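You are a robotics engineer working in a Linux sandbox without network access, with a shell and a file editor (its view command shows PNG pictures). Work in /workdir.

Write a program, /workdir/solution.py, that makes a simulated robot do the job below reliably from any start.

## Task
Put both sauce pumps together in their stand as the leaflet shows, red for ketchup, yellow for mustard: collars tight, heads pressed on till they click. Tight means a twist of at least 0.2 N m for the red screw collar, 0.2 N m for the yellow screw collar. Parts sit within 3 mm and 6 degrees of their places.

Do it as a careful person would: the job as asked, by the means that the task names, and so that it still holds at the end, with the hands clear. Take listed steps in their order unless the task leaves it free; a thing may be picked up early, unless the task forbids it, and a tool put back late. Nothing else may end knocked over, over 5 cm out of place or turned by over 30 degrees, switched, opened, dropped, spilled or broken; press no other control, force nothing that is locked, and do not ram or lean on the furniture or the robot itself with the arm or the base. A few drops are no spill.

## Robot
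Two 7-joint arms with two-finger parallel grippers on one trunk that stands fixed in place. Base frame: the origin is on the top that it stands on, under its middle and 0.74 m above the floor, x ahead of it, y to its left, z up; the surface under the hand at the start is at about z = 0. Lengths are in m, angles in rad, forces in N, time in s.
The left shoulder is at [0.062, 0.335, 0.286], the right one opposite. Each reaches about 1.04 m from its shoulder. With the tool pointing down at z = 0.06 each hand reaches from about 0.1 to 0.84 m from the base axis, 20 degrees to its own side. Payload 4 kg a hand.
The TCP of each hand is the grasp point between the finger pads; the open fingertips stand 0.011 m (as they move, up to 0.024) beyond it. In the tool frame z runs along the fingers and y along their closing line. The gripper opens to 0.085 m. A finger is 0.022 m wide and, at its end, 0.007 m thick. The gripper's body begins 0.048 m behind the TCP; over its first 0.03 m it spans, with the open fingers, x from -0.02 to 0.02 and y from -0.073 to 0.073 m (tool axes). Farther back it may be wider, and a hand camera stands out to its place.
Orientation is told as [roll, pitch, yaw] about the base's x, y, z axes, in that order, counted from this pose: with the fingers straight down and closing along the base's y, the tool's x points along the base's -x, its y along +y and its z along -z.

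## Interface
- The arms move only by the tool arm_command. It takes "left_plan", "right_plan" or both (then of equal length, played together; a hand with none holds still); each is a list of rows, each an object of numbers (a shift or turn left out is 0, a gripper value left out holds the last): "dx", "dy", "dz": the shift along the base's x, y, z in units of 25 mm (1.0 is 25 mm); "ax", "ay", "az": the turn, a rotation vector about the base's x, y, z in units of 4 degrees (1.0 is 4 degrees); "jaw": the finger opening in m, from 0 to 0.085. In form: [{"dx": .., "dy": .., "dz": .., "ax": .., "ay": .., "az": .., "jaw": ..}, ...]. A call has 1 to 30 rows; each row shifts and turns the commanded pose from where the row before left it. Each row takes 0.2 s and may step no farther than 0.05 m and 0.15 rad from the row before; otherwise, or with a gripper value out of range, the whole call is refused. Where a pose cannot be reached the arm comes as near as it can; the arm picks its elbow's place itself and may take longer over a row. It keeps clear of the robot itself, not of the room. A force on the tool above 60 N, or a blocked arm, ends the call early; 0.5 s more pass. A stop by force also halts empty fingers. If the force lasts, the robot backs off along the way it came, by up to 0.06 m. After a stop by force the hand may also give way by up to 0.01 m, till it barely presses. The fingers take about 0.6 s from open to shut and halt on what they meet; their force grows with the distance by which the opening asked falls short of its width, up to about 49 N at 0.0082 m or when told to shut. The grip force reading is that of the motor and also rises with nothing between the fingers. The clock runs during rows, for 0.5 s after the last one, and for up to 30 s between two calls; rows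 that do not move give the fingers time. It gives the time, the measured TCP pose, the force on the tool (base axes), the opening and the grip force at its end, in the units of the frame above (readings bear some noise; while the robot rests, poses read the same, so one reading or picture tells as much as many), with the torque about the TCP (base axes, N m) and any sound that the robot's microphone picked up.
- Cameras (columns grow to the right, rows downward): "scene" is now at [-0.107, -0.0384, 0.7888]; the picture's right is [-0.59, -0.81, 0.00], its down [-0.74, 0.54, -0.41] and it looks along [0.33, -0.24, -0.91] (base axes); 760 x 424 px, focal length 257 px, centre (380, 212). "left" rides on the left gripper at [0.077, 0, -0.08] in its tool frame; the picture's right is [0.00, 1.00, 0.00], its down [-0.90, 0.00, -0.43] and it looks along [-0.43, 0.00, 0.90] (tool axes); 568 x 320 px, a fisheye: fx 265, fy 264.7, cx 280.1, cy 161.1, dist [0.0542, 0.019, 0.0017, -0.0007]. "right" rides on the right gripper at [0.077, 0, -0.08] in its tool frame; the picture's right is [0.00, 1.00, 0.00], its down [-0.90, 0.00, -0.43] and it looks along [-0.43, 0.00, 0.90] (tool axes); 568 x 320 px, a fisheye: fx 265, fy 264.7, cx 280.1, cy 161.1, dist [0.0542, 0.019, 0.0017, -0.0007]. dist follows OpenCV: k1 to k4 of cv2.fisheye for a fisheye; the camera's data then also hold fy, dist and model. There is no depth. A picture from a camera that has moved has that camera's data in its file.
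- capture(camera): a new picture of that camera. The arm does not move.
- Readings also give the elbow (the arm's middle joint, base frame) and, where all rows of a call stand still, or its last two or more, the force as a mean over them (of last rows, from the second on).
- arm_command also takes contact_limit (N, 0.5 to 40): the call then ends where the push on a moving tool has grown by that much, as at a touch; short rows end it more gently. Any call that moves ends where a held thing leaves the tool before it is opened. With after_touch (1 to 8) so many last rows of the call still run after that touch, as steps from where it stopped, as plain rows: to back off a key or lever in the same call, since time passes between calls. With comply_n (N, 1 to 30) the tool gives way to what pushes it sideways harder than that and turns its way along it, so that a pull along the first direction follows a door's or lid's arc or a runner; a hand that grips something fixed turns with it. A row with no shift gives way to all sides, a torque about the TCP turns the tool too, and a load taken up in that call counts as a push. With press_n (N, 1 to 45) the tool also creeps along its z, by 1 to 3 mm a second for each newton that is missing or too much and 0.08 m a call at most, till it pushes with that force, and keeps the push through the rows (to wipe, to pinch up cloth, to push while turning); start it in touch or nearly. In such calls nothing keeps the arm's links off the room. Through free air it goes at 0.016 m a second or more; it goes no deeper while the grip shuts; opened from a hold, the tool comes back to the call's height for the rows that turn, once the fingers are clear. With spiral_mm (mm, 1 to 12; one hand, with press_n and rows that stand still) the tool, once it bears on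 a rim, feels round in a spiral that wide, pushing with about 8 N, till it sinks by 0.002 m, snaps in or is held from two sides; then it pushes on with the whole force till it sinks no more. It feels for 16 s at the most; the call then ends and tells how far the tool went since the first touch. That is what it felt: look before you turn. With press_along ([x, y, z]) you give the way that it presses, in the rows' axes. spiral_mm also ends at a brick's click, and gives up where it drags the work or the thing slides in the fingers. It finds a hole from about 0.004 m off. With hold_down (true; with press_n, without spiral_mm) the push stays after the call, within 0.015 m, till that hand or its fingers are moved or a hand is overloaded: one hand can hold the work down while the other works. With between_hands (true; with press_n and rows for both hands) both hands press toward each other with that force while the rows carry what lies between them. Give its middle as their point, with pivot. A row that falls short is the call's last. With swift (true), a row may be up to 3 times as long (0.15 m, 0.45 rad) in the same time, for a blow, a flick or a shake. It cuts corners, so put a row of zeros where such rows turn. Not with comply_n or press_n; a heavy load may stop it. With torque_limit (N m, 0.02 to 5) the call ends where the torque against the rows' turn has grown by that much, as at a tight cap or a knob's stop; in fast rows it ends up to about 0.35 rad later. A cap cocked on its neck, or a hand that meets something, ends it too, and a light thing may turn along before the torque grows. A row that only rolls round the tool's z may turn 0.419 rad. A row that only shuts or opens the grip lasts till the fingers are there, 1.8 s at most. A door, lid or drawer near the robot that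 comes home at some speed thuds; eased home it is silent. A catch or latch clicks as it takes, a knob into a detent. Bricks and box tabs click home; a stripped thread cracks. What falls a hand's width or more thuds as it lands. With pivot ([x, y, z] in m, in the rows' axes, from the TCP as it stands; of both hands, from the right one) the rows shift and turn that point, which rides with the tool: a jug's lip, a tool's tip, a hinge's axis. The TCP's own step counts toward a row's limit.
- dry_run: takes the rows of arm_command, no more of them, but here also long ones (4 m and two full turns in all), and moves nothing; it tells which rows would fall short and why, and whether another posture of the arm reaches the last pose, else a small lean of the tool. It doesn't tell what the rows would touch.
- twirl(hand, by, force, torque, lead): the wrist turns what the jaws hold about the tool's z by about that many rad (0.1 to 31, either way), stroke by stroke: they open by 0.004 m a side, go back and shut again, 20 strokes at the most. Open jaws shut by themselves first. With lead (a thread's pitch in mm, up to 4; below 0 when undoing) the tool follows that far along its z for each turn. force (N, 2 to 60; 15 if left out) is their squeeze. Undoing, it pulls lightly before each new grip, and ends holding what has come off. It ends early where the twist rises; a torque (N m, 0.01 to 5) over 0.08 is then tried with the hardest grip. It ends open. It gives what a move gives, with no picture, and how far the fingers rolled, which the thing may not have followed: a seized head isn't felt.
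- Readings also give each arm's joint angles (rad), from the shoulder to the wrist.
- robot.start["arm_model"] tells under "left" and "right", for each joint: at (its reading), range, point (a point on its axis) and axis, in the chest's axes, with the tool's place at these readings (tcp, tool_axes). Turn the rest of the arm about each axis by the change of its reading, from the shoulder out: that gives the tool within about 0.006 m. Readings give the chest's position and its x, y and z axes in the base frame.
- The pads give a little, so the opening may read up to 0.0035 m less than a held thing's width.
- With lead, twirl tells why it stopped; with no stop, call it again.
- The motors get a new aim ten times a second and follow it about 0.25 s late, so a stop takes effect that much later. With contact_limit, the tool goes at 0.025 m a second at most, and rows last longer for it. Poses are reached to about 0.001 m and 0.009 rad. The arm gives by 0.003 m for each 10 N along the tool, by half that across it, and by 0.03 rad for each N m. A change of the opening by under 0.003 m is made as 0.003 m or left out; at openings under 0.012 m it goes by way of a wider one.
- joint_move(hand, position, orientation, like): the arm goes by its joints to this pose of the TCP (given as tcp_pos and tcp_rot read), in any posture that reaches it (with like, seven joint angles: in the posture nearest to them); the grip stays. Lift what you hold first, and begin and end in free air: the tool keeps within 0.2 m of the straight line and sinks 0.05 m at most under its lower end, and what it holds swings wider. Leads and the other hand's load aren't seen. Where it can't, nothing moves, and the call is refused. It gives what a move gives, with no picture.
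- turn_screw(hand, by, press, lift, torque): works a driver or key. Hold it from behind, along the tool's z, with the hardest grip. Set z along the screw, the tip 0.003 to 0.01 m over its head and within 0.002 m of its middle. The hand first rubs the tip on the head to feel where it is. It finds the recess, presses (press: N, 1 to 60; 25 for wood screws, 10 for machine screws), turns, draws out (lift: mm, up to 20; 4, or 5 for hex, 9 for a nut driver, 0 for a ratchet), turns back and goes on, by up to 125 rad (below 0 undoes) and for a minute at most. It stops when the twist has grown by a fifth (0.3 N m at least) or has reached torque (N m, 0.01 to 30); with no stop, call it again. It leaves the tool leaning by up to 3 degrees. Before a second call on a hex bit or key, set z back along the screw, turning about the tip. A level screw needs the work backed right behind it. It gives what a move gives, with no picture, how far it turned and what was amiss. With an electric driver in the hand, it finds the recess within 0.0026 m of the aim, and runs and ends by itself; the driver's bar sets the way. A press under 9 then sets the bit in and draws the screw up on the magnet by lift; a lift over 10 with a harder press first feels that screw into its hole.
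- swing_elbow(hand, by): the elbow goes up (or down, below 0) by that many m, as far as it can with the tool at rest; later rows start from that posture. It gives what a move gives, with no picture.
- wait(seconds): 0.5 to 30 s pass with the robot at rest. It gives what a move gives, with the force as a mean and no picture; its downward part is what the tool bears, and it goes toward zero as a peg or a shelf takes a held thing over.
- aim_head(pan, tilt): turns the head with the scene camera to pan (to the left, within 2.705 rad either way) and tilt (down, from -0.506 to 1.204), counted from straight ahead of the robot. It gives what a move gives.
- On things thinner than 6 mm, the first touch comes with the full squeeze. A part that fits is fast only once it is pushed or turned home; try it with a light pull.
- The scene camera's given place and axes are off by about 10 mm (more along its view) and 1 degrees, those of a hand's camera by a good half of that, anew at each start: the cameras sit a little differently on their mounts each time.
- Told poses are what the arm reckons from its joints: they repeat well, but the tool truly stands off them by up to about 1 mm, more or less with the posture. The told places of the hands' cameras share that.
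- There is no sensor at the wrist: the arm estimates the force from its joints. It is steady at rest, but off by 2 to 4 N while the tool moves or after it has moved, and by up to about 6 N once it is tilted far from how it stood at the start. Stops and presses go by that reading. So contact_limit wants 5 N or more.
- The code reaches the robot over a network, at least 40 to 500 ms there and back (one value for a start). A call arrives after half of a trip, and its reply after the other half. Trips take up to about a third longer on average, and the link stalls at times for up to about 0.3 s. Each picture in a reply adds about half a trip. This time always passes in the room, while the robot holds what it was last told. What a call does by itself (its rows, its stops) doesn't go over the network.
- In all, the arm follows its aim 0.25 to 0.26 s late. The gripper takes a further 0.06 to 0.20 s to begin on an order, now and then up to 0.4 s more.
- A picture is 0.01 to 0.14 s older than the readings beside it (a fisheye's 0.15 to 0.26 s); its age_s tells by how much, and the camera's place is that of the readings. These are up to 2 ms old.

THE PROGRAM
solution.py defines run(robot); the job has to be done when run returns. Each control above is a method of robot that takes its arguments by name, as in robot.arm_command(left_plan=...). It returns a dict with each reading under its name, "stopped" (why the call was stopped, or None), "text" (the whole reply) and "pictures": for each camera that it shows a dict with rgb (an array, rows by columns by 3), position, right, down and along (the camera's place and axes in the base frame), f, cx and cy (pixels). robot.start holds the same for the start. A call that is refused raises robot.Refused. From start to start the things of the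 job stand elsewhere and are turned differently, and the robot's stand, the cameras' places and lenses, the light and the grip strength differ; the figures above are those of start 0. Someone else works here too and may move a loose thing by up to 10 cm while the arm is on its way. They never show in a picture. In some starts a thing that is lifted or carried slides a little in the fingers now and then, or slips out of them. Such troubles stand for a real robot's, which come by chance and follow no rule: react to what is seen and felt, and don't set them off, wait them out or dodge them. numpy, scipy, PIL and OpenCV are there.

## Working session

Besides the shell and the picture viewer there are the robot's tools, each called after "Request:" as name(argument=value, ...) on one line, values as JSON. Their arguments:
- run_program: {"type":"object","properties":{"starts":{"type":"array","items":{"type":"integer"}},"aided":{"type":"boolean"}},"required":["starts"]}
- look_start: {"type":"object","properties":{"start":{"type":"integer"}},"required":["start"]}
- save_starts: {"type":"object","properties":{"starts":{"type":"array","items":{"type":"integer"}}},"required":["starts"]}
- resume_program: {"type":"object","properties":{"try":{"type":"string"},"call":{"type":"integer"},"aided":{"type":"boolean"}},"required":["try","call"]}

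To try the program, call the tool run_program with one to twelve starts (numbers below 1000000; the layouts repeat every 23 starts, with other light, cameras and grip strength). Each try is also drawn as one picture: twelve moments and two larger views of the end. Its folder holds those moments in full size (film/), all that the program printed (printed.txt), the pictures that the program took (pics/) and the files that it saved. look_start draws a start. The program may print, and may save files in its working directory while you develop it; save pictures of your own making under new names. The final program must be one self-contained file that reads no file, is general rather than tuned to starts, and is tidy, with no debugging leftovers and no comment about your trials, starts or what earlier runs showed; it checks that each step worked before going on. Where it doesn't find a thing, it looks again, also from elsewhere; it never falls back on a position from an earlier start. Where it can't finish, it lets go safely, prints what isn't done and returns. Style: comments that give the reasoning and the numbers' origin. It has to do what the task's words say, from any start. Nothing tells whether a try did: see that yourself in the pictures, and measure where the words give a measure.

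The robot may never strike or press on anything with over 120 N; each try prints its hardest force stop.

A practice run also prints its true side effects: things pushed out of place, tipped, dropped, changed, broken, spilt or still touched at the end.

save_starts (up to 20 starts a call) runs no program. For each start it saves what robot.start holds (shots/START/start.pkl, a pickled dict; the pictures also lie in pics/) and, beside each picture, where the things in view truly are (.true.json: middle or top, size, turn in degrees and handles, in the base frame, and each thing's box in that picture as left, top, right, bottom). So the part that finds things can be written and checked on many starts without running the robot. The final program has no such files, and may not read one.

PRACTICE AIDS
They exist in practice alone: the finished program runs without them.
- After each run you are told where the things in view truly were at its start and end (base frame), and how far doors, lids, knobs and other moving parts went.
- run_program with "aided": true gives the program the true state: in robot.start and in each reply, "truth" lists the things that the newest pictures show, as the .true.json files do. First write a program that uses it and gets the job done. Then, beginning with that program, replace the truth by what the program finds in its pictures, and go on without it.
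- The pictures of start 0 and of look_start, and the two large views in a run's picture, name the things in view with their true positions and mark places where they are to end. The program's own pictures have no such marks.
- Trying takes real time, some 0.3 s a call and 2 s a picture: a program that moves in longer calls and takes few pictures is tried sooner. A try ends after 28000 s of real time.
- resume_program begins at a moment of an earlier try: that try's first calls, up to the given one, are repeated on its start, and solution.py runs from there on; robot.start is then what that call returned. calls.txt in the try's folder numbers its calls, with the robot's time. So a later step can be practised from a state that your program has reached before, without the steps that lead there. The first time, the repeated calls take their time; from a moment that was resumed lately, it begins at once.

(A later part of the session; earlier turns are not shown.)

```bash
cd /workdir && cat src/00_head.py src/10_solids.py src/20_view.py src/30_things.py src/35_parts.py
```

```text
"""Assemble two sauce pumps in their stand."""
import contextlib
import copy
import functools
import itertools

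import cv2
import numpy as np
from scipy import ndimage
from scipy.spatial import Delaunay, cKDTree
from scipy.spatial.transform import Rotation

MM = 1e-3
DEG = np.pi / 180
EX, EY, EZ = np.eye(3)
TOOL_DOWN = np.diag([-1.0, 1.0, -1.0])  # the tool's axes at roll = pitch = yaw = 0
HANDS = ("left", "right")


# ---------------------------------------------------------------- small maths

def unit(v):
    v = np.asarray(v, float)
    return v / (np.linalg.norm(v, axis=-1, keepdims=True) + 1e-12)


def turn(vector):
    return Rotation.from_rotvec(vector).as_matrix()


def turn_vector(matrix):
    return Rotation.from_matrix(matrix).as_rotvec()


def turn_onto(a, b):
    """The smallest rotation that takes direction a to direction b."""
    axis = np.cross(a, b)
    if np.linalg.norm(axis) < 1e-9:
        axis = np.cross(a, [0.6, 0.8, 0.0] if abs(a[2]) > 0.5 else EZ)
    return turn(unit(axis) * np.arccos(np.clip(unit(a) @ unit(b), -1, 1)))


def roll_pitch_yaw(R):
    """Angles about the base's x, y and z; the roll makes up for whatever yaw is taken at a right-angled pitch."""
    yaw = np.arctan2(R[1, 0], R[0, 0])
    R = turn(-yaw * EZ) @ R
    return [float(np.arctan2(-R[1, 2], R[1, 1])), float(np.arctan2(-R[2, 0], R[0, 0])), float(yaw)]


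def orthonormal(matrix):
    u, _, vt = np.linalg.svd(matrix)
    return u @ vt


class Pose:
    """A rigid placement: origin p and axes (the columns of R)."""

    def __init__(self, p=(0, 0, 0), R=None):
        self.p = np.array(p, float)
        self.R = np.eye(3) if R is None else np.array(R, float)

    @staticmethod
    def flat(x, y, z=0.0, yaw=0.0):
        return Pose((x, y, z), turn(EZ * yaw))

    def __call__(self, points):
        return np.asarray(points, float) @ self.R.T + self.p

    def __matmul__(self, other):
        return Pose(self(other.p), self.R @ other.R)

    def local(self, points):
        return (np.asarray(points, float) - self.p) @ self.R

    def inverse(self):
        return Pose(-self.p @ self.R, self.R.T)

    def shifted(self, by):
        return Pose(self.p + by, self.R)

    def turned(self, vector, about=None):
        about = self.p if about is None else about
        R = turn(vector)
        return Pose(about + R @ (self.p - about), R @ self.R)

    def towards(self, other, share):
        R = turn(share * turn_vector(other.R @ self.R.T)) @ self.R
        return Pose(self.p + share * (other.p - self.p), R)

    def apart(self, other):
        """Distance and angle to another pose."""
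        return np.linalg.norm(other.p - self.p), np.linalg.norm(turn_vector(other.R @ self.R.T))

    @property
    def axis(self):
        return self.R[:, 2]

    @property
    def tilt(self):
        return np.arccos(np.clip(self.R[2, 2], -1, 1))

    @property
    def yaw(self):
        return np.arctan2(self.R[1, 0] - self.R[0, 1], self.R[0, 0] + self.R[1, 1])


# ---------------------------------------------------------------- solids

class Solid:
    """A prism along its z with half widths a, b and corner radius r; a = b = r is a cylinder.

    `hole` is a solid cut out of it. `rims` names the outlines that show as edges in a
    picture: t(op), b(ottom), s(ides), or o for the outline of a sphere.
    """

    def __init__(self, a, b, r, z0, z1, at=None, hole=None, rims="tbs"):
        self.a, self.b, self.r, self.z0, self.z1 = a, b, r, z0, z1
        self.at, self.hole, self.rims = at or Pose(), hole, rims
        self.round = r >= max(a, b)

    def _distance(self, q):
        dx, dy = np.abs(q[..., 0]) - self.a + self.r, np.abs(q[..., 1]) - self.b + self.r
        side = np.hypot(dx.clip(0), dy.clip(0)) + np.maximum(dx, dy).clip(None, 0) - self.r
        dz = np.maximum(self.z0 - q[..., 2], q[..., 2] - self.z1)
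        return np.hypot(side.clip(0), dz.clip(0)) + np.maximum(side, dz).clip(None, 0)

    def distance(self, points):
        """Signed distance to the material; an open hole is taken to run on beyond its mouth."""
        q = self.at.local(points)
        d = self._distance(q)
        if self.hole:
            h = self.hole
            bore = Solid(h.a, h.b, h.r, h.z0 - (h.z0 <= self.z0), h.z1 + (h.z1 >= self.z1))
            inside = -bore._distance(q)
            d = np.where((d > 0) & (inside > 0), np.hypot(d, inside), np.maximum(d, inside))
        return d

    def _span(self, q, d):
        """Where the rays q + t d enter and leave the prism."""
        d = np.where(np.abs(d) < 1e-9, 1e-9, d)
        t0 = (np.array([-self.a, -self.b, self.z0]) - q) / d
        t1 = (np.array([self.a, self.b, self.z1]) - q) / d
        enter, leave = np.minimum(t0, t1).max(-1), np.maximum(t0, t1).min(-1)
        if self.round:
            dd = d[..., 0] ** 2 + d[..., 1] ** 2
            mid = -(q[..., 0] * d[..., 0] + q[..., 1] * d[..., 1]) / dd
            half = np.sqrt((mid ** 2 - (q[..., 0] ** 2 + q[..., 1] ** 2 - self.a ** 2) / dd).clip(0))
            enter, leave = np.maximum(enter, mid - half), np.minimum(leave, mid + half)
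        return enter, leave

    def crossed(self, points, eye):
        """The length of material on the way from each point to the eye."""
        q = self.at.local(points)
        d = self.at.local(eye) - q
        far = np.linalg.norm(d, axis=-1)
        d = d / far[..., None]
        enter, leave = self._span(q, d)
        enter, leave = enter.clip(0), np.minimum(leave, far)
        length = (leave - enter).clip(0) * (self.rims != "o")
        if self.hole:
            h0, h1 = self.hole._span(q, d)
            length = length - (np.minimum(leave, h1) - np.maximum(enter, h0)).clip(0)
        return length

    @functools.lru_cache(maxsize=None)
    def outline(self, step):
        """Points round the cross-section, about `step` apart, and their outward normals, both at z = 0."""
        points, normals = [], []
        a, b = self.a - self.r, self.b - self.r
        for k, (sx, sy) in enumerate(((1, 1), (-1, 1), (-1, -1), (1, -1))):
            n = max(int(1.57 * self.r / step + 0.5), 3 * self.round)
            angle = (k + (np.arange(n) + 0.5) / max(n, 1)) * np.pi / 2
            arc = np.outer(np.cos(angle), EX) + np.outer(np.sin(angle), EY)
            points.append([sx * a, sy * b, 0] + self.r * arc)
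            normals.append(arc)
            n = int(2 * (b if k % 2 else a) / step + 0.37)
            normal, half = (sx * EX, b * EY) if k % 2 else (sy * EY, a * EX)
            points.append(normal * [self.a, self.b, 0] + np.outer((2 * np.arange(n) + 1) / max(n, 1) - 1, half))
            normals.append(np.tile(normal, (n, 1)))
        return np.vstack(points), np.vstack(normals)

    def skin(self, step):
        """Points spread over the outer wall."""
        heights = np.linspace(self.z0, self.z1, int((self.z1 - self.z0) / step) + 2)
        return self.at(np.vstack([self.outline(step)[0] + z * EZ for z in heights]))

    def edges(self, eye, step, is_hole=False):
        """What shows as an edge from the eye: points, tangents, outward normals and whether an end face lies inside."""
        eye = self.at.local(eye)
        ring, normal = self.outline(step)
        around, normal = np.cross(EZ, normal), -normal if is_hole else normal
        found = [(np.zeros((0, 3)), EZ, EZ, False)]
        if "o" in self.rims:
            middle = EZ * (self.z0 + self.z1) / 2
            face = turn_onto(EZ, unit(eye - middle)).T
            found.append((middle + ring @ face, around @ face, normal @ face, False))
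        if "t" in self.rims:
            found.append((ring + self.z1 * EZ, around, normal, eye[2] > self.z1))
        if "b" in self.rims:
            found.append((ring + self.z0 * EZ, around, normal, False))
        if "s" in self.rims:
            n = int((self.z1 - self.z0) / step + 0.37)
            line = np.outer(self.z0 + (self.z1 - self.z0) * (np.arange(n) + 0.5) / max(n, 1), EZ)
            found += [(foot + line, EZ, outward, False) for foot, outward in self._side_lines(eye * [1, 1, 0])]
        found = [(p, np.broadcast_to(t, p.shape), np.broadcast_to(n, p.shape), np.full(len(p), lit))
                 for p, t, n, lit in found]
        if self.hole:
            found.append(self.hole.edges(eye, step, True))
        points, tangents, normals, lit = map(np.concatenate, zip(*found))
        return self.at(points), tangents @ self.at.R.T, normals @ self.at.R.T, lit

    def _side_lines(self, eye):
        """The upright edges: sharp corners, or where the line of sight grazes a rounded one."""
        for sign in np.array([[1, 1, 0], [-1, 1, 0], [-1, -1, 0], [1, -1, 0]]):
            centre = sign * [self.a - self.r, self.b - self.r, 0]
            away = eye - centre
            if self.r == 0:
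                yield centre, unit(sign)
            elif np.linalg.norm(away) > self.r:
                for side in (-1, 1):
                    angle = np.arctan2(away[1], away[0]) + side * np.arccos(self.r / np.linalg.norm(away))
                    normal = np.array([np.cos(angle), np.sin(angle), 0])
                    if (normal * sign)[:2].min() > 0:
                        yield centre + self.r * normal, normal


def box(w, d, z0, z1, r=0.0, x=0.0, y=0.0, **more):
    """A box of width w and depth d, all in mm."""
    return Solid(w / 2 * MM, d / 2 * MM, r * MM, z0 * MM, z1 * MM, Pose((x * MM, y * MM, 0)), **more)


def cylinder(diameter, z0, z1, **more):
    return box(diameter, diameter, z0, z1, diameter / 2, **more)


def rod(diameter, start, end):
    way = np.subtract(end, start)
    solid = cylinder(diameter, 0, np.linalg.norm(way), rims="s")
    solid.at = Pose(np.multiply(start, MM), turn_onto(EZ, unit(way)))
    return solid


# ---------------------------------------------------------------- pictures

class Camera:
    """What is learnt about a camera: how it truly sits, relative to its told pose, and its colour cast."""

    def __init__(self, name):
        self.name, self.mount, self.gains = name, Pose(), np.ones(3, np.float32)


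class View:
    """A picture with its camera, and the robot's bulk at that moment as spheres (rows of x, y, z, radius)."""

    def __init__(self, picture, camera, bulk):
        self.camera, self.rgb, self.bulk = camera, np.asarray(picture["rgb"], np.uint8), bulk
        axes = np.array([picture["right"], picture["down"], picture["along"]]).T
        self.told = Pose(picture["position"], orthonormal(axes))
        self.focal = np.array([picture["f"], picture.get("fy", picture["f"])])
        self.centre = np.array([picture["cx"], picture["cy"]])
        self.fisheye = picture["dist"] if picture.get("model") == "fisheye" else None
        self.size = np.array(self.rgb.shape[1::-1])
        self.develop()

    def develop(self):
        """Apply what is known of the camera, and mask what the robot hides."""
        self.pose = self.told @ self.camera.mount
        self.smooth = cv2.GaussianBlur(self.rgb * self.camera.gains, (0, 0), 0.6)
        self.grey, self.masks = self.smooth.mean(2), {}
        self.free = np.ones(self.rgb.shape[:2], np.float32)
        q = self.pose.local(self.bulk[:, :3])
        far = np.linalg.norm(q, axis=1)
        ahead = (q[:, 2] > 0.2 * far) & (far > 1.3 * self.bulk[:, 3])
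        radii = 1.1 * self.focal[0] * np.arcsin(self.bulk[ahead, 3] / far[ahead]) + 2  # a fisheye widens them
        for pixel, radius in zip(self.project(self.bulk[ahead, :3]).round().astype(int).tolist(), radii):
            cv2.circle(self.free, pixel, int(radius), 0, -1)

    def _stretch(self, angle):
        k, a2 = self.fisheye, angle * angle
        return 1 + a2 * (k[0] + a2 * (k[1] + a2 * (k[2] + a2 * k[3])))

    def project(self, points):
        q = self.pose.local(points)
        if self.fisheye is None:
            return q[..., :2] / q[..., 2:].clip(1e-3) * self.focal + self.centre
        off = np.hypot(q[..., 0], q[..., 1]) + 1e-12
        angle = np.arctan2(off, q[..., 2]).clip(0, 1.6)
        return q[..., :2] * (angle * self._stretch(angle) / off)[..., None] * self.focal + self.centre

    def rays(self, pixels):
        m = (np.asarray(pixels, float) - self.centre) / self.focal
        off = np.linalg.norm(m, axis=-1) + 1e-12
        angle = np.arctan(off)
        if self.fisheye is not None:
            for _ in range(12):
                angle = off / self._stretch(angle)
        return np.concatenate([m * (np.sin(angle) / off)[..., None], np.cos(angle)[..., None]], -1) @ self.pose.R.T

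    def on_level(self, pixels, z):
        """Where the rays of these pixels meet the level z."""
        d = self.rays(pixels)
        return self.pose.p + d * ((z - self.pose.p[2]) / d[..., 2].clip(None, -1e-3))[..., None]

    def glitter(self):
        """A coil of wire has no outline, but its light and dark alternate: steps and single lines drop out of this."""
        wide, narrow = (cv2.getStructuringElement(cv2.MORPH_ELLIPSE, (size, size)) for size in (7, 5))
        swing = cv2.morphologyEx(self.grey, cv2.MORPH_CLOSE, wide) - cv2.morphologyEx(self.grey, cv2.MORPH_OPEN, wide)
        swing = cv2.morphologyEx(swing, cv2.MORPH_OPEN, narrow)
        return np.dstack([cv2.GaussianBlur(100 * np.tanh(swing / 25), (0, 0), 0.8)] * 3)

    def coloured(self, colour):
        if colour not in self.masks:
            mask = self.glitter[..., 0] / 100 if colour == "wire" else has_colour(self.smooth, colour)
            self.masks[colour] = mask.astype(np.float32)
        return self.masks[colour]

    def faces(self, thing):
        """Whether a thing may be in the picture."""
        q = self.pose.local(thing.middle)
        border = 1.3 * self.focal[0] * thing.kind.radius / np.linalg.norm(q)
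        return q[2] > 0 and (np.abs(self.project(thing.middle) - self.size / 2) < self.size / 2 + border).all()

    def pixel_size(self, point):
        return np.linalg.norm(point - self.pose.p) / self.focal[0]

    def shows(self, pixels, border=3):
        inside = ((pixels >= border) & (pixels <= self.size - 1 - border)).all(-1)
        return inside & (sample(self.free, pixels) > 0.99)


def sample(image, pixels):
    """Bilinear look-up of an array of pixel positions."""
    flat = np.asarray(pixels, np.float32).reshape(-1, 2)
    n, width = len(flat), 1024  # cv2.remap takes maps with sides under 32768
    flat = np.concatenate([flat, np.zeros((-n % width or width, 2), np.float32)]).reshape(-1, width, 2)
    values = cv2.remap(image, flat, None, cv2.INTER_LINEAR, borderMode=cv2.BORDER_REPLICATE)
    return values.reshape(-1, *image.shape[2:])[:n].reshape(*np.shape(pixels)[:-1], *image.shape[2:])



# ---------------------------------------------------------------- the things of the job

class Kind:
    """A shape. `symmetry` is how often it repeats in a turn about its z (0: it is round).

    `lying` lists the turns (rotation vectors in degrees) to its other stable poses; `marks` are coloured patches.
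    """

    def __init__(self, name, solids, symmetry=1, lying=(), marks=()):
        self.name, self.solids, self.symmetry, self.marks = name, solids, symmetry, marks
        self.skin = np.vstack([solid.skin(max(0.006, (solid.a + solid.b) / 8)) for solid in solids])
        self.core = np.array([solid.at((solid.z0 + solid.z1) / 2 * EZ) for solid in solids])
        self.middle = (self.skin.min(0) + self.skin.max(0)) / 2
        self.radius = np.linalg.norm(self.skin - self.middle, axis=1).max() + 0.005
        self.height = self.skin[:, 2].max()
        self.rests = [Pose(-(R @ self.middle) * [1, 1, 0] - (self.skin @ R[2]).min() * EZ, R)
                      for R in turn(np.array([(0, 0, 0), *lying]) * DEG)]


class Thing:
    def __init__(self, kind, pose=None, colour=None):
        self.kind, self.pose, self.colour = kind, pose or Pose(), colour

    def __str__(self):
        return f"{self.colour} {self.kind.name}" if self.colour in SAUCES else self.kind.name

    def at(self, pose):
        return Thing(self.kind, pose, self.colour)

    @property
    def middle(self):
        return self.pose(self.kind.middle)

    @property
    def marks(self):
        return [mark.at(self.pose @ mark.pose) for mark in self.kind.marks]

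    @property
    def skin(self):
        return self.pose(self.kind.skin)

    @property
    def balls(self):
        return np.insert(self.skin, 3, 0.0, axis=1)

    def distance(self, points):
        q = self.pose.local(points)
        return np.min([solid.distance(q) for solid in self.kind.solids], 0)

    def crossed(self, points, eye):
        q, eye = self.pose.local(points), self.pose.local(eye)
        return sum(solid.crossed(q, eye) for solid in self.kind.solids)


def clearance(balls, things, floor=0.0, enough=0.06):
    """For each set of spheres (..., sphere, 4) the room to the counter and to the things, up to `enough`."""
    centres, radii = balls[..., :3], balls[..., 3]
    room = np.minimum(centres[..., 2] - radii - floor, enough)
    low, high = centres.reshape(-1, 3).min(0), centres.reshape(-1, 3).max(0)
    for thing in things:
        middle, reach = thing.middle, thing.kind.radius + enough
        if np.linalg.norm(middle - middle.clip(low, high)) < reach + radii.max():
            near = ((centres - middle) ** 2).sum(-1) < (reach + radii) ** 2
            room[near] = np.minimum(room[near], thing.distance(centres[near]) - radii[near])
    return room.min(-1)


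def carried(balls, p, R):
    """Spheres given in a moving frame, for each of its positions p and axes R."""
    centres = balls[:, :3] @ R.transpose(0, 2, 1) + p[:, None]
    return np.dstack([centres, np.tile(balls[:, 3], (len(p), 1))])


SAUCES = ("red", "yellow")

# The mast of the head camera stands at the origin and leans back.
MAST = Thing(Kind("mast", [cylinder(125, 0, 120), box(260, 80, 0, 900, x=-80)]))


def patch(colour, x, width, low, high, frame):
    """A coloured rectangle on the -y face of this frame; in mm."""
    return Thing(Kind("patch", [box(width, high - low, 0, 0.1, x=x, y=(low + high) / 2, rims="t")]),
                 frame @ Pose(R=turn(90 * DEG * EX)), colour)


# The shapes, in mm, as measured in close pictures. A part's frame has its foot at the origin and z up.
# The stand's x runs along the row of bays; its labels face -y, the red one on the bay at -x.
BAY_X = {"red": -52, "yellow": 52}
STAND = Kind("stand", [box(228, 138, 0, 6, rims="t"),
                       *(box(66, 118, 6, 60.3, x=x, hole=box(60.4, 112.4, 6, 60.3, rims="t")) for x in BAY_X.values()),
                       *(cylinder(10, 8.4, 8.6, x=x, y=y, rims="b") for x in (-103, 103) for y in (-58, 58))],
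             marks=[patch(colour, x, 60, 13, 51, Pose((0, -0.0595, 0))) for colour, x in BAY_X.items()])
JAR = Kind("jar", [box(58, 110, 0, 100, 6, hole=box(53, 105, 2, 100, 4, rims="tb"))], 2)
LID = Kind("lid", [box(52, 104, 0, 6, 4, rims="b"), box(58, 110, 6, 10, 5, hole=cylinder(28, 6, 10, rims=""), rims="tb"),
                   cylinder(34, 10, 25, hole=cylinder(28, 10, 25, rims="t"), rims="ts")], 2)
BARREL = Kind("barrel", [cylinder(10, 0, 46, rims="bs"), cylinder(18, 44, 51, rims=""),
                         cylinder(26, 51, 110, hole=cylinder(20, 66, 110, rims=""), rims="s"),
                         cylinder(34, 110, 113, hole=cylinder(20, 110, 113, rims="t"), rims="t")], 0, [(86, 0, 0)])
BALL = Kind("ball", [cylinder(12, 0, 12, rims="o")], 0)
SPRING = Kind("spring", [cylinder(18, 0, 40)], 0, [(90, 0, 0)])
PLUNGER = Kind("plunger", [cylinder(19, 1, 11), cylinder(10, 0, 66, rims="ts")], 0, [(94, 0, 0)])
COLLAR = Kind("collar", [cylinder(45, 0, 18), cylinder(19, 18, 24, hole=cylinder(11.4, 18, 24, rims="t"), rims="t")], 0)
HEAD = Kind("head", [cylinder(26, 0, 25, rims="bs"), cylinder(35, 25, 30, rims="t"),
                     rod(7, (0, -13, 19), (0, -69, 19)), rod(7, (0, -69, 19), (0, -76, 6))])
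PUMP = Kind("pump", [box(58, 110, 0, 104), cylinder(45, 104, 170)])  # the room that one takes before its head is on
# The two drying boards are mirror images: a socket for the barrel, one for the plunger, a peg, and the ball's tee.
BOARDS = [Kind("board", [box(160, 110, 0, 10, rims="t"),
                         box(28, 28, 10, 40, x=50 * side, y=25, hole=cylinder(10.4, 10, 40, rims="t")),
                         box(32, 32, 10, 22, x=-5 * side, y=25, hole=cylinder(20, 10, 22, rims="t")),
                         cylinder(11, 10, 25, x=-55 * side, y=25),
                         cylinder(10, 10, 22, x=50 * side, y=-30, rims="")]) for side in (1, -1)]
TEE, SOCKET = (50, -30, 21), (50, 25, 40)  # where the ball's foot rests, and the mouth of the barrel's socket
SHEET = box(420, 4, 0, 303)
SHEET.at = Pose((0, -0.0945, 0.002), turn(-30 * DEG * EX))
LEAFLET = Kind("leaflet", [SHEET, box(420, 193, 0, 4, rims=""), box(340, 100, 4, 140, y=40, rims="")],
               marks=[patch(colour, x, 29, 18, 71, SHEET.at @ Pose((0, -0.0025, 0)))
                      for colour, x in (("red", 101), ("yellow", 149.5))])  # the two lids in its view from above


def on_boards(spot, things):
    """The boards among the things, each with this spot of it."""
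    return [(thing, np.multiply(spot, (1 if thing.kind is BOARDS[0] else -1, 1, 1)))
            for thing in things if thing.kind in BOARDS]
```

```bash
cd /workdir && cat src/50_fit.py dev/log.py dev/lib.py dev/show.sh dev/ed.py; cat tmp/det.py
```

```text
# ---------------------------------------------------------------- fitting shapes to the edges in pictures

CHROMA = {"red": np.array([1.0, -1.0, 0.0]), "yellow": np.array([0.3, 0.7, -1.0]), "blue": np.array([-3.0, 1.0, 2.0])}


def has_colour(rgb, colour):
    """Ratios of the channels, which hold in light and in shade."""
    r, g, b = np.moveaxis(np.asarray(rgb, np.float32) + 4, -1, 0)
    if colour == "red":
        return (r > 1.35 * g) & (g < 1.35 * b) & (r > g + 14)
    if colour == "yellow":
        return (g > 1.27 * b) & (r > 0.95 * g) & (r < 1.5 * g) & (g > b + 14)
    if colour == "blue":
        return (b > 1.08 * r) & (g > 1.05 * r) & (b < 1.15 * g)  # the board is a pale blue
    return ~(has_colour(rgb, "red") | has_colour(rgb, "yellow"))


def visible_edges(thing, view, others):
    """A thing's edge points that the view shows: points, pixels, outward picture normals, and two flags.

    `lit`: an end face lies inside the edge. `inner`: 2 where the thing itself lies outside it, too; 1 where another
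    of its colour may.
    """
    eye, size = view.pose.p, view.pixel_size(thing.middle)
    step = MM * round(min(max(2.5 * size, thing.kind.radius / 25), 0.012) / MM + 0.5)
    found = [solid.edges(thing.pose.local(eye), step) for solid in thing.kind.solids]
    points, tangents, normals, lit = map(np.concatenate, zip(*found))
    points, tangents, normals = thing.pose(points), tangents @ thing.pose.R.T, normals @ thing.pose.R.T
    pixels = view.project(points)
    keep = np.unique((pixels / 2).round() @ [1, 1e4], return_index=True)[1]  # an edge seen end-on counts for little
    keep = keep[view.shows(pixels[keep])]
    if len(keep):
        sight = unit(thing.middle - eye)
        for other in [thing, *others]:
            offset = other.middle - eye
            if np.linalg.norm(np.cross(offset, sight)) < other.kind.radius + 1.5 * thing.kind.radius:
                keep = keep[other.crossed(points[keep], eye) < 0.0004]
    points, pixels = points[keep], pixels[keep]
    across = unit(view.project(points + 1e-4 * tangents[keep]) - pixels)[:, ::-1] * [-1, 1]
    across *= np.sign(((view.project(points + 1e-3 * normals[keep]) - pixels) * across).sum(1) + 1e-9)[:, None]
    beyond = eye + 2 * view.rays(pixels + 1.5 * across)
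    inner = 2 * (thing.crossed(beyond, eye) > 0)
    for other in others:
        if other.colour == thing.colour in SAUCES and np.linalg.norm(other.middle - thing.middle) < 0.12:
            inner = np.maximum(inner, other.crossed(beyond, eye) > 0)
    # An inner edge that runs close beside a coloured outline is lost in it.
    clear = (inner < 2) | (thing.colour not in CHROMA) | (thing.crossed(eye + 2 * view.rays(pixels + 3.5 * across), eye) > 0)
    return points[clear], pixels[clear], across[clear], lit[keep][clear], inner[clear]


def find_edges(view, colour, pixels, across, lit, inner, reach):
    """Search up to `reach` pixels along each normal. Returns the offset of the edge and its clarity, 0 to 1."""
    offsets = np.arange(-reach - 2.5, reach + 2.6, 0.5)
    along = across[:, ::-1] * [-1, 1]
    line = pixels[:, None] + offsets[:, None] * across[:, None]
    image = view.glitter if colour == "wire" else view.smooth
    left, right = sample(image, line + along[:, None]), sample(image, line - along[:, None])
    profile = (left + right) / 2
    fall = profile[:, 2:-4] - profile[:, 4:-2]  # inside less outside, a pixel apart
    strength = np.linalg.norm(fall, axis=2) / np.sqrt(3)
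    allowed = has_colour(profile[:, :-6], colour)
    if colour in CHROMA:
        # A coloured outline is where the colour ends; shadows beside it have none.
        strength = np.where(inner[:, None], strength, (fall @ CHROMA[colour]).clip(0) + 0.25 * strength)
        allowed &= has_colour(profile[:, 6:], colour) | (inner < 2)[:, None]
    else:
        # The light comes from above, so the top of a thin wall is brighter than what lies beside it.
        allowed &= (fall.sum(2) > 0) | ~(lit | (colour == "wire"))[:, None]
    before, middle, after = strength[:, :-2], strength[:, 1:-1], strength[:, 2:]
    offsets = offsets[4:-4]
    merit = np.sqrt(middle) * np.exp(-(1.3 * offsets / reach) ** 2)
    merit *= (middle > before) & (middle >= after) & allowed[:, 1:-1]
    best = np.arange(len(pixels)), merit.argmax(1)
    before, middle, after = before[best], middle[best], after[best]
    sideways = np.linalg.norm((left - right)[:, 4:-4][best], axis=1) / np.sqrt(12)
    clarity = ((middle - 2.5) / 5).clip(0, 1) * (1.5 - 2 * sideways / (middle + 1e-6)).clip(0, 1) * (merit[best] > 0)
    return offsets[best[1]] + (0.25 * (before - after) / (before - 2 * middle + after - 1e-6)).clip(-0.3, 0.3), clarity


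def match(thing, view, others, reach):
    """Edge points, how their picture offsets change as they shift, the offsets found, and their clarity."""
    found = [(np.zeros((0, 3)), np.zeros((0, 3)), np.zeros(0), np.zeros(0))]
    for piece in filter(view.faces, [thing, *thing.marks]):
        points, pixels, across, lit, inner = visible_edges(piece, view, others if piece is thing else [thing, *others])
        if len(points):
            moves = view.project(points[:, None] + 1e-5 * np.eye(3)) - pixels[:, None]
            found.append((points, (moves * across[:, None]).sum(2) / 1e-5,
                          *find_edges(view, piece.colour, pixels, across, lit, inner, reach)))
    return map(np.concatenate, zip(*found))


def support(thing, views, others=(), leeway=0.0007):
    """The share of a thing's visible edges that the pictures bear out, and the number of those edge points.

    An edge may lie off by a pixel or so and the `leeway`; the shapes are good to about 0.7 mm.
    """
    found = total = 0.0
    for view in views:
        slack = 0.8 + leeway / view.pixel_size(thing.middle)
        _, _, offsets, clarity = match(thing, view, others, max(2, round(slack)))
        found, total = found + (clarity * np.exp(-(offsets / slack) ** 4)).sum(), total + len(offsets)
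    return found / (total + 1), total


def spread(xy=0.0, z=0.0, tilt=0.0, yaw=0.0):
    """How far a pose may be off, in mm and degrees, as shifts and turns."""
    return np.array([xy * MM, xy * MM, z * MM, tilt * DEG, tilt * DEG, yaw * DEG]) + 1e-7


VIEW_SPREAD = spread(0.3, 0.3, 0.06, 0.06)  # a told pose is off by up to 1 mm, by posture


def fit(groups, views, others=(), reaches=(4, 2.5, 1.5, 1.5), mounts=None):
    """Gauss-Newton on edge offsets. Moves each group of things, given as (things, spread[, frame]), as one body.

    With `mounts` (camera: spread) the cameras' mounts are fitted as well.
    """
    mounts = mounts or {}
    spreads = np.concatenate([group[1] for group in groups] + [VIEW_SPREAD] * len(views) + list(mounts.values()))
    blocks = np.arange(len(spreads)).reshape(-1, 6)
    moved = np.zeros(len(spreads))
    everything = [thing for group in groups for thing in group[0]] + list(others)
    for reach in reaches:
        normal, right = np.diag(spreads ** -2.0), -moved * spreads ** -2.0
        frames = [group[2] if len(group) > 2 else Pose(group[0][0].middle) for group in groups]
        for (g, group), (v, view) in itertools.product(enumerate(groups), enumerate(views)):
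            for thing in group[0]:
                rest = [other for other in everything if other is not thing]
                points, gradient, offsets, clarity = match(thing, view, rest, reach)
                if not len(points):
                    continue
                by_thing, by_camera = (np.hstack([gradient @ f.R, np.cross(points - f.p, gradient) @ f.R])
                                       for f in (frames[g], view.pose))
                columns, parts = [g, len(groups) + v], [by_thing, -by_camera]
                if view.camera in mounts:
                    columns.append(len(groups) + len(views) + list(mounts).index(view.camera))
                    parts.append(-by_camera)
                jacobian, index = np.hstack(parts), blocks[columns].ravel()
                jitter = moved[blocks[len(groups) + v]]
                weight = clarity / (1 + ((offsets + by_camera @ jitter) / (0.3 * reach)) ** 2)
                weight /= 1 + weight.sum() / 25  # the points of one edge err alike, so many tell little more than few
                weight *= (thing.colour != "wire") * 1.5 + 0.5  # an edge is good to 0.7 px, a coil's to twice that
                normal[np.ix_(index, index)] += jacobian.T @ (weight[:, None] * jacobian)
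                right[index] += jacobian.T @ (weight * (offsets + by_camera @ jitter))
        step = spreads * np.linalg.solve(normal * np.outer(spreads, spreads), right * spreads)
        moved += step
        for group, frame, block in zip(groups, frames, step[blocks]):
            for thing in group[0]:
                thing.pose = thing.pose.turned(frame.R @ block[3:], frame.p).shifted(frame.R @ block[:3])
        for camera, block in zip(mounts, step[blocks[len(groups) + len(views):]]):
            camera.mount = camera.mount @ Pose(block[:3], turn(block[3:]))
            for view in views:
                view.pose = view.told @ view.camera.mount


# dev only: a log of what the program believes, beside the truth when the run is aided
import time as _time
_LOG = open('log.txt', 'w'); _TRUTH = {}; _CELL = []
def _v(x, k=1000, d=1): return '[' + ' '.join(f'{a:.{d}f}' for a in np.ravel(x) * k) + ']'
def log(*a):
    c = _CELL[0]; print(f"{c.readings['t']:.0f}s #{c.calls} v{getattr(c, 'count', -1)}", *a, file=_LOG, flush=True)
_call = Cell.call
def _logged_call(self, name, **k):
    if not _CELL: _CELL.append(self); self.calls = 0
    self.calls += 1
    try: r = _call(self, name, **k)
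    except Trouble:
        if name == 'joint_move': log('    refused', k['hand'], 'from', _v(self.readings[k['hand'] + '_joint angles'], 1, 3), 'to', _v(k['like'], 1, 3), 'other', _v(self.readings[HANDS[k['hand'] == HANDS[0]] + '_joint angles'], 1, 3))
        raise
    if r.get('truth'): _TRUTH['now'] = r['truth']
    if r.get('stopped') or r.get('heard'): log('   ', name, {a: b for a, b in k.items() if 'plan' not in a and a not in ('position', 'orientation', 'like')}, 'STOP', str(r.get('stopped')).split(';')[0][-32:], 'HEARD', r.get('heard'), *[_v(r[h + '_contact_force'], 1) for h in HANDS if h + '_plan' in k or k.get('hand') == h])
    return r
Cell.call = _logged_call
def _true(part, pose=None):
    pose = pose or part.pose
    mid = pose([0, -.0305 if part.kind is HEAD else 0, part.kind.height / 2])
    c = [t for t in _TRUTH.get('now', []) if t['name'].split()[-1] == part.kind.name and (part.colour not in SAUCES or part.colour in t['name'])]
    if not c: return ''
    t = min(c, key=lambda t: np.linalg.norm(t['centre'] - mid))
    return f"err{_v(mid - t['centre'])} tilt {pose.tilt / DEG:.1f}/{t['tilt']}" + (f" yaw {pose.yaw / DEG:.1f}/{t['yaw']}" if part.kind.symmetry else '')
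def _wrap(cls, name, after=None, before=None):
    f = getattr(cls, name)
    def g(*a, **k):
        s = before(*a, **k) if before else None
        r = f(*a, **k)
        if after: after(r, s, *a, **k)
        return r
    setattr(cls, name, g)
def _six(P): return _v(P.p) + _v(turn_vector(P.R), 1 / DEG)
def _lean(v): return f'{np.arccos(np.clip(-v.tool.axis[2], -1, 1)) / DEG:.0f}'
_wrap(Counter, 'survey', lambda r, s, self: log('survey', 'stand', _six(r.pose), 'mounts', *[_six(h.camera.mount) for h in self.cell.hands], 'lost', *self.lost))
_wrap(Counter, 'gather', lambda r, s, self, *a, **k: log('gather', len(s), 'wanted; lost', *self.lost, *([f'| {t} {_v(t.middle, d=0)} {t.pose.tilt / DEG:.0f}' for t in s if t not in self.lost] if len(s) < 8 else [])), lambda self, *a, **k: list(self.lost))
def _rev(r, s, self, t, views):
    sh, n = support(t, views, self.others(t)); log('  review', t, r, f'{sh:.2f}/{n:.0f}', 'moved', _v(t.middle - s), _true(t))
_wrap(Counter, 'review', _rev, lambda self, t, v: t.middle)
_wrap(Job, 'step', None, lambda self, k, s: log('=====', s, k.name, f'cpu {_time.process_time():.0f}'))
_wrap(Job, 'take', lambda r, s, self, v: log(' taken, gap', _v(v.hand.gap)), lambda self, v: log(' take', v.part, v.hand.name, _v(v.part.middle, d=0), 'lean', _lean(v), f'cost {v.cost:.0f} grip {v.grip.cost:.0f} open {v.opening * 1000:.0f}'))
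_wrap(Job, 'leave', None, lambda self, v: log(' leave', v.hand.load, 'at', v.place.host, _v(v.place.pose.p, d=0), 'lean', _lean(v), f'drop {v.drop * 1000:.0f}'))
def _load(r, s, self, h, view):
    t = h.load.at(h.pose @ h.hold); sh, n = support(t, [view], self.cell.things)
    log('  load', f'{sh:.2f}/{n:.0f}', 'moved', _v(h.hold(t.kind.middle) - s(t.kind.middle)), _v(turn_vector(h.hold.R @ s.R.T), 1 / DEG), _true(t))
_wrap(Job, 'review_load', _load, lambda self, h, v: h.hold)
def _host(r, s, self, host, views, *part):
    sh, n = support(r, views, [*part, *self.counter.others(host, *part)])
    log('  host', r, f'{sh:.2f}/{n:.0f}', 'moved', _v(r.pose.p - host.pose.p), f'{(r.pose.yaw - host.pose.yaw) / DEG:.1f}', _true(r))
_wrap(Job, 'sight_host', _host)
_wrap(Job, 'lower', lambda r, s, self, h, goal, *a, **k: log('  lower', r, 'from', s, 'to', _v(h.pose.p - goal.p), 'F', _v(h.read('contact_force'), 1)), lambda self, h, goal, *a, **k: _v(h.pose.p - goal.p) + _v(turn_vector(h.pose.R @ goal.R.T), 1 / DEG) + ' M' + _v(h.read('moment'), 1, 2))
_wrap(Hand, 'push', lambda r, s, h, f, **k: log('   push', f, *k, s, 'moved', _v(h.pose.p - h._p0), 'F', _v(h.read('contact_force'), 1)), lambda h, f, **k: (setattr(h, '_p0', h.pose.p), 'F' + _v(h.read('contact_force'), 1) + ' M' + _v(h.read('moment'), 1, 2))[1])
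_wrap(Job, 'inspect', lambda r, s, self, h, part, place, *a: log('  inspect', part, r and _six(r), r and _true(part, place.pose @ r)))
_wrap(Job, 'press', lambda h, s, self, head: log('  pressed', self.cell.heard))
_wrap(Job, 'over_pump', None, lambda self, part: log(' over_pump', part))
def _bore(r, s, self, hand, part, place):
    if part.kind is BARREL:
        self.counter.look_round(hand, part.pose(0.113 * EZ), 1, 0.16, (0.1, 3)); log('  bore empty')
    if part.kind in (BALL, SPRING): log('  bore', part.kind.name)
_wrap(Job, 'check', _bore)
_init = Trouble.__init__
def _trouble(self, *a):
    _init(self, *a)
    if _CELL: log('TROUBLE', *a)
Trouble.__init__ = _trouble
import sys,pickle,glob,time,json,os; sys.path.insert(0,'/workdir/dev')
from mont import mont
for _f in sorted(glob.glob('/workdir/src/*.py')): exec(compile(open(_f).read(),_f,'exec'))
np.set_printoptions(precision=3,suppress=True,linewidth=170)
def six(x): return Pose(np.array(x[:3])*MM,turn(np.array(x[3:6])*DEG))
def start_of(n): return pickle.load(open(f'/workdir/shots/{n%23}/start.pkl','rb'))
def tool_of(last,h): return Pose(last[h+'_tcp_pos'],Rotation.from_euler('xyz',last[h+'_tcp_rot']).as_matrix()@TOOL_DOWN)
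_arms={}
def bulk_of(last,cam):
    out=[]
    for h in HANDS:
        if h not in _arms: _arms[h]=Arm(start_of(0),h)
        P=tool_of(last,h); A=_arms[h]
        out+=[carried(gripper(min(max(last[h+'_finger_gap'],0),.085)),P.p[None],P.R[None])[0],A.link_balls(np.array(last[h+'_joint angles']))[0,:None if h!=cam else -4],[[*A.shoulder[:2],z,.048] for z in np.arange(.04,.3,.03)]]
    return np.vstack(out)
def cams_of(mounts=None):
    C={n:Camera(n) for n in ('left','right','scene')}
    for n,m in (mounts or {}).items(): C[n].mount=m
    return C
def load(f,C=None):
    d=pickle.load(open(f,'rb')); cam=d['camera']
    if C is None:
        C=cams_of({cam:Pose(*d['mount'])} if d['mount'] else None); C[cam].gains=d.get('gains',C[cam].gains)
    v=View(d['pic'],C[cam],bulk_of(d['last'],cam))
    v.name=f; v.data=d; return v
def views_of(run,mounts=None,cams=HANDS,bal=True,n=None):
    C=cams_of(mounts)
    vs=[v for v in (load(f,C) for f in sorted(glob.glob(f'/workdir/runs/{run}/v???.pkl'))[:n]) if v.camera.name in cams]
    if bal:
        for c in cams: balance(C[c],vs[:16])
        for v in vs: v.develop()
    return vs
def shown(v): return (v.rgb[:,:,::-1]*(.6+.4*v.free[...,None])).astype(np.uint8)
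M3={'right':six([-0.95,-0.38,-7.33,.93,.08,.73]),'left':six([6.07,.88,-1.09,-.19,-.01,-.14])}
C3=cams_of(M3)
def load_old(f,cam='right'):
    d=pickle.load(open(f,'rb')); v=View(d['pic'],C3[cam],bulk_of(d['last'],cam)); v.name=f; v.data=d; return v
def crop(v,things,others=(),z=4,pad=10,reach=2,draw=True):
    things=[t for t in things if v.faces(t)]
    if not things: return np.zeros((10,10,3),np.uint8)
    uv=np.vstack([v.project(t.pose(t.kind.skin)) for t in things])
    lo,hi=np.maximum(uv.min(0)-pad,0).astype(int),np.minimum(uv.max(0)+pad,v.size).astype(int)
    if (hi-lo).min()<3: return np.zeros((10,10,3),np.uint8)
    if z>20: z=z/(hi-lo).max()
    im=cv2.resize(shown(v)[lo[1]:hi[1],lo[0]:hi[0]],None,fx=z,fy=z,interpolation=cv2.INTER_CUBIC)
    for t in things if draw else ():
        P,px,ac,lit,inner=visible_edges(t,v,[o for o in [*things,*others] if o is not t])
        if not len(P): continue
        o,c=find_edges(v,t.colour,px,ac,lit,inner,reach)
        for a,b,w in zip(px,px+o[:,None]*ac,c):
            A=tuple(((a-lo+.5)*z-.5).round().astype(int).tolist()); B=tuple(((b-lo+.5)*z-.5).round().astype(int).tolist())
            if w>.3: cv2.line(im,A,B,(0,200,0),1)
            cv2.circle(im,A,1,(255,60,0) if w>.3 else (255,0,255),-1)
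    return im
BOARD=BOARDS[0]
NAMES={'sauce jar':'JAR','jar lid':'LID','pump barrel':'BARREL','valve ball':'BALL','pump spring':'SPRING','plunger':'PLUNGER','screw collar':'COLLAR','pump head':'HEAD','drying board':'BOARD','leaflet':'LEAFLET'}
def from_truth(t):
    n=t['name']; col=n.split()[0] if n.split()[0] in SAUCES else None
    k=globals().get(NAMES.get(n[len(col)+1:] if col else n,'_none'))
    if k is None: return None
    col=col or {'SPRING':'wire','BOARD':'blue'}.get(k.name.upper())
    R=turn(EZ*t['yaw']*DEG)
    c=np.array([0,-.0305 if k is HEAD else 0,t['size'][2]/2])
    th=Thing(k,Pose(np.array(t['centre'])-R@c,R),col); th.true_tilt=t['tilt']; th.true_centre=np.array(t['centre']); return th
def truth_things(tr): return [x for x in map(from_truth,tr) if x]
RUNS={int(r.split('start')[1])%23:r.split('/')[-1] for r in sorted(glob.glob('/workdir/runs/01[345]_start*'))}
def all_truth(vs):
    T=[]
    for v in vs:
        for t in truth_things(v.data['truth'] or []):
            if not any(o.kind is t.kind and np.linalg.norm(o.pose.p-t.pose.p)<.01 for o in T): T.append(t)
    for t in T:
        if t.kind is BOARD:
            b=[t.pose.local(o.middle) for o in T if o.kind is BALL and np.linalg.norm(o.middle-t.middle)<.07]
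            if b and b[0][0]<0 or not b and support(Thing(BOARDS[1],t.pose,'blue'),vs)[0]>support(t,vs)[0]: t.kind=BOARDS[1]
    return T
def to_six(P): return np.r_[P.p/MM,turn_vector(P.R)/DEG]
def mount_of(vs,cam):
    v=[v for v in vs if v.camera.name==cam][0]; return v.told.inverse()@v.pose
def cal_views(L):
    m=pickle.load(open('/workdir/tmp/mounts.pkl','rb'))[L]; return views_of(RUNS[L],{c:six(x) for c,x in m.items()})
def cams(vs): return list({v.camera.name:v.camera for v in vs}.values())
def truth_all(L,vs):
    ST=pickle.load(open('/workdir/tmp/stands.pkl','rb')); T=all_truth(vs)+[Thing(STAND,Pose(*ST[L]).shifted(-ST[L][0][2]*EZ))]; T[-1].true_tilt=0; return T
def best_views(vs,t,n,b=8): return sorted([v for v in vs if v.faces(t) and v.shows(v.project(t.middle[None]),b)[0]],key=lambda v:np.linalg.norm(v.pose.p-t.middle))[:n]
KINDS={k.name:k for k in (*STEPS,STAND,LEAFLET,BOARDS[0])}
def things_of(v): return [Thing(KINDS[n],Pose(p,R),c) for n,c,p,R in v.data['things']]
def held_of(v):
    for h,(n,c,p,R) in v.data['holds'].items(): return Thing(KINDS[n],tool_of(v.data['last'],h)@Pose(p,R),c)
def logged(run,pat):
    import re
    return [(f[:-7]+f'v{int(l.split()[2][1:]):03d}.pkl',l) for f in sorted(glob.glob(f'/workdir/runs/{run}/log.txt')) for l in open(f) if re.search(pat,l)]
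def nearest_truth(v,t):
    T=[x for x in truth_things(v.data['truth'] or []) if x.kind is t.kind]
    return min(T,key=lambda x:np.linalg.norm(x.true_centre-t.middle)) if T else None
def tile(ims,cols,out='/workdir/tmp/a.png'):
    h,w=max(i.shape[0] for i in ims),max(i.shape[1] for i in ims); im=np.zeros((h*-(-len(ims)//cols),w*cols,3),np.uint8)
    for k,i in enumerate(ims): im[k//cols*h:k//cols*h+i.shape[0],k%cols*w:k%cols*w+i.shape[1]]=i
    cv2.imwrite(out,im)
def around(v,p,r,z,things=(),raw=False):
    c=v.project(p); M=np.array([[z,0,z*(r-c[0])],[0,z,z*(r-c[1])]]); im=cv2.warpAffine(v.rgb[:,:,::-1] if raw else shown(v),M,(int(2*r*z),)*2,flags=cv2.INTER_CUBIC)
    for t in things:
        for a in visible_edges(t,v,())[1]: cv2.circle(im,tuple((a*z+M[:,2]).round().astype(int).tolist()),1,(0,0,255),-1)
    return im
#!/bin/bash
# show.sh RUN_startS 'from-pattern' N [grep -v pattern]
awk -v pat="$2" '$0~pat{p=1} p' /workdir/runs/$1/log.txt | grep -vE "${4:-XXXX}" | head -$3 | cut -d' ' -f2- | sed -E "s/ M\[[^]]*\]//; s/ cpu.*//; s/STOP l changed by as much as was asked/STOP/; s/ HEARD None//; s/'press_along': \[0, 0, -1\],? ?//; s/arm_command/ac/" | cut -c1-${W:-150}
def sub(f,a,b,n=1):
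    f='/workdir/'+f; s=open(f).read(); assert s.count(a)>=1,(f,a); open(f,'w').write(s.replace(a,b) if n==0 else s.replace(a,b,n))
def between(f,a,b,new):
    f='/workdir/'+f; s=open(f).read(); i=s.index(a); j=s.index(b,i) if b else len(s); open(f,'w').write(s[:i]+new+s[j:])
exec(open('dev/lib.py').read())
ST=pickle.load(open('tmp/stands.pkl','rb'))
for L in eval(sys.argv[1]):
    vs=cal_views(L); T=truth_all(L,vs)
    t0=time.time(); known=[MAST]; out=''
    for batch in ([(LEAFLET,None,1)],[(STAND,None,1),(BOARD,'blue',2),(JAR,None,2),(LID,'red',1),(LID,'yellow',1)],[(HEAD,c,1) for c in SAUCES]+[(BARREL,None,2)],[(k,c,1) for k in (COLLAR,PLUNGER) for c in SAUCES],[(SPRING,'wire',2)]):
        ch=Chart(vs,(-.1,-.8),(1.2,.8),known)
        for k,c,n in batch:
            f=identify(ch,Thing(k,None,c),known,n); known+=[t for _,t in f[:n]]
            tr=[t for t in T if t.kind is k and t.colour==c]
            out+=f' {k.name[:3]}'
            for i,(s,x) in enumerate(f[:n+1]):
                d,t=min([(np.linalg.norm((x.middle-(t.middle if t.true_tilt==0 else t.true_centre))),t) for t in tr]+[(9,None)],key=lambda a:a[0])
                ok=t is None or d>.3 and i<n and k in(BOARD,) or d<.009 and abs(x.pose.tilt/DEG-t.true_tilt)<7 and (k.symmetry==0 or abs((x.pose.yaw-t.pose.yaw+np.pi/k.symmetry)%(2*np.pi/k.symmetry)-np.pi/k.symmetry)<.1)
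                out+=f'{"/" if i==n else " "}{s*100:.0f}'+('' if ok==(i<n) else f'!({d*1000:.0f},{x.pose.tilt/DEG:.0f}v{t and t.true_tilt})')
            if len(f)<n: out+=' MISS'
    print(L,out,f'{time.time()-t0:.0f}s',flush=True)
```

```bash
cd /workdir && grep -i stand tmp/list.txt | head -30
```

```text
(no output)
```

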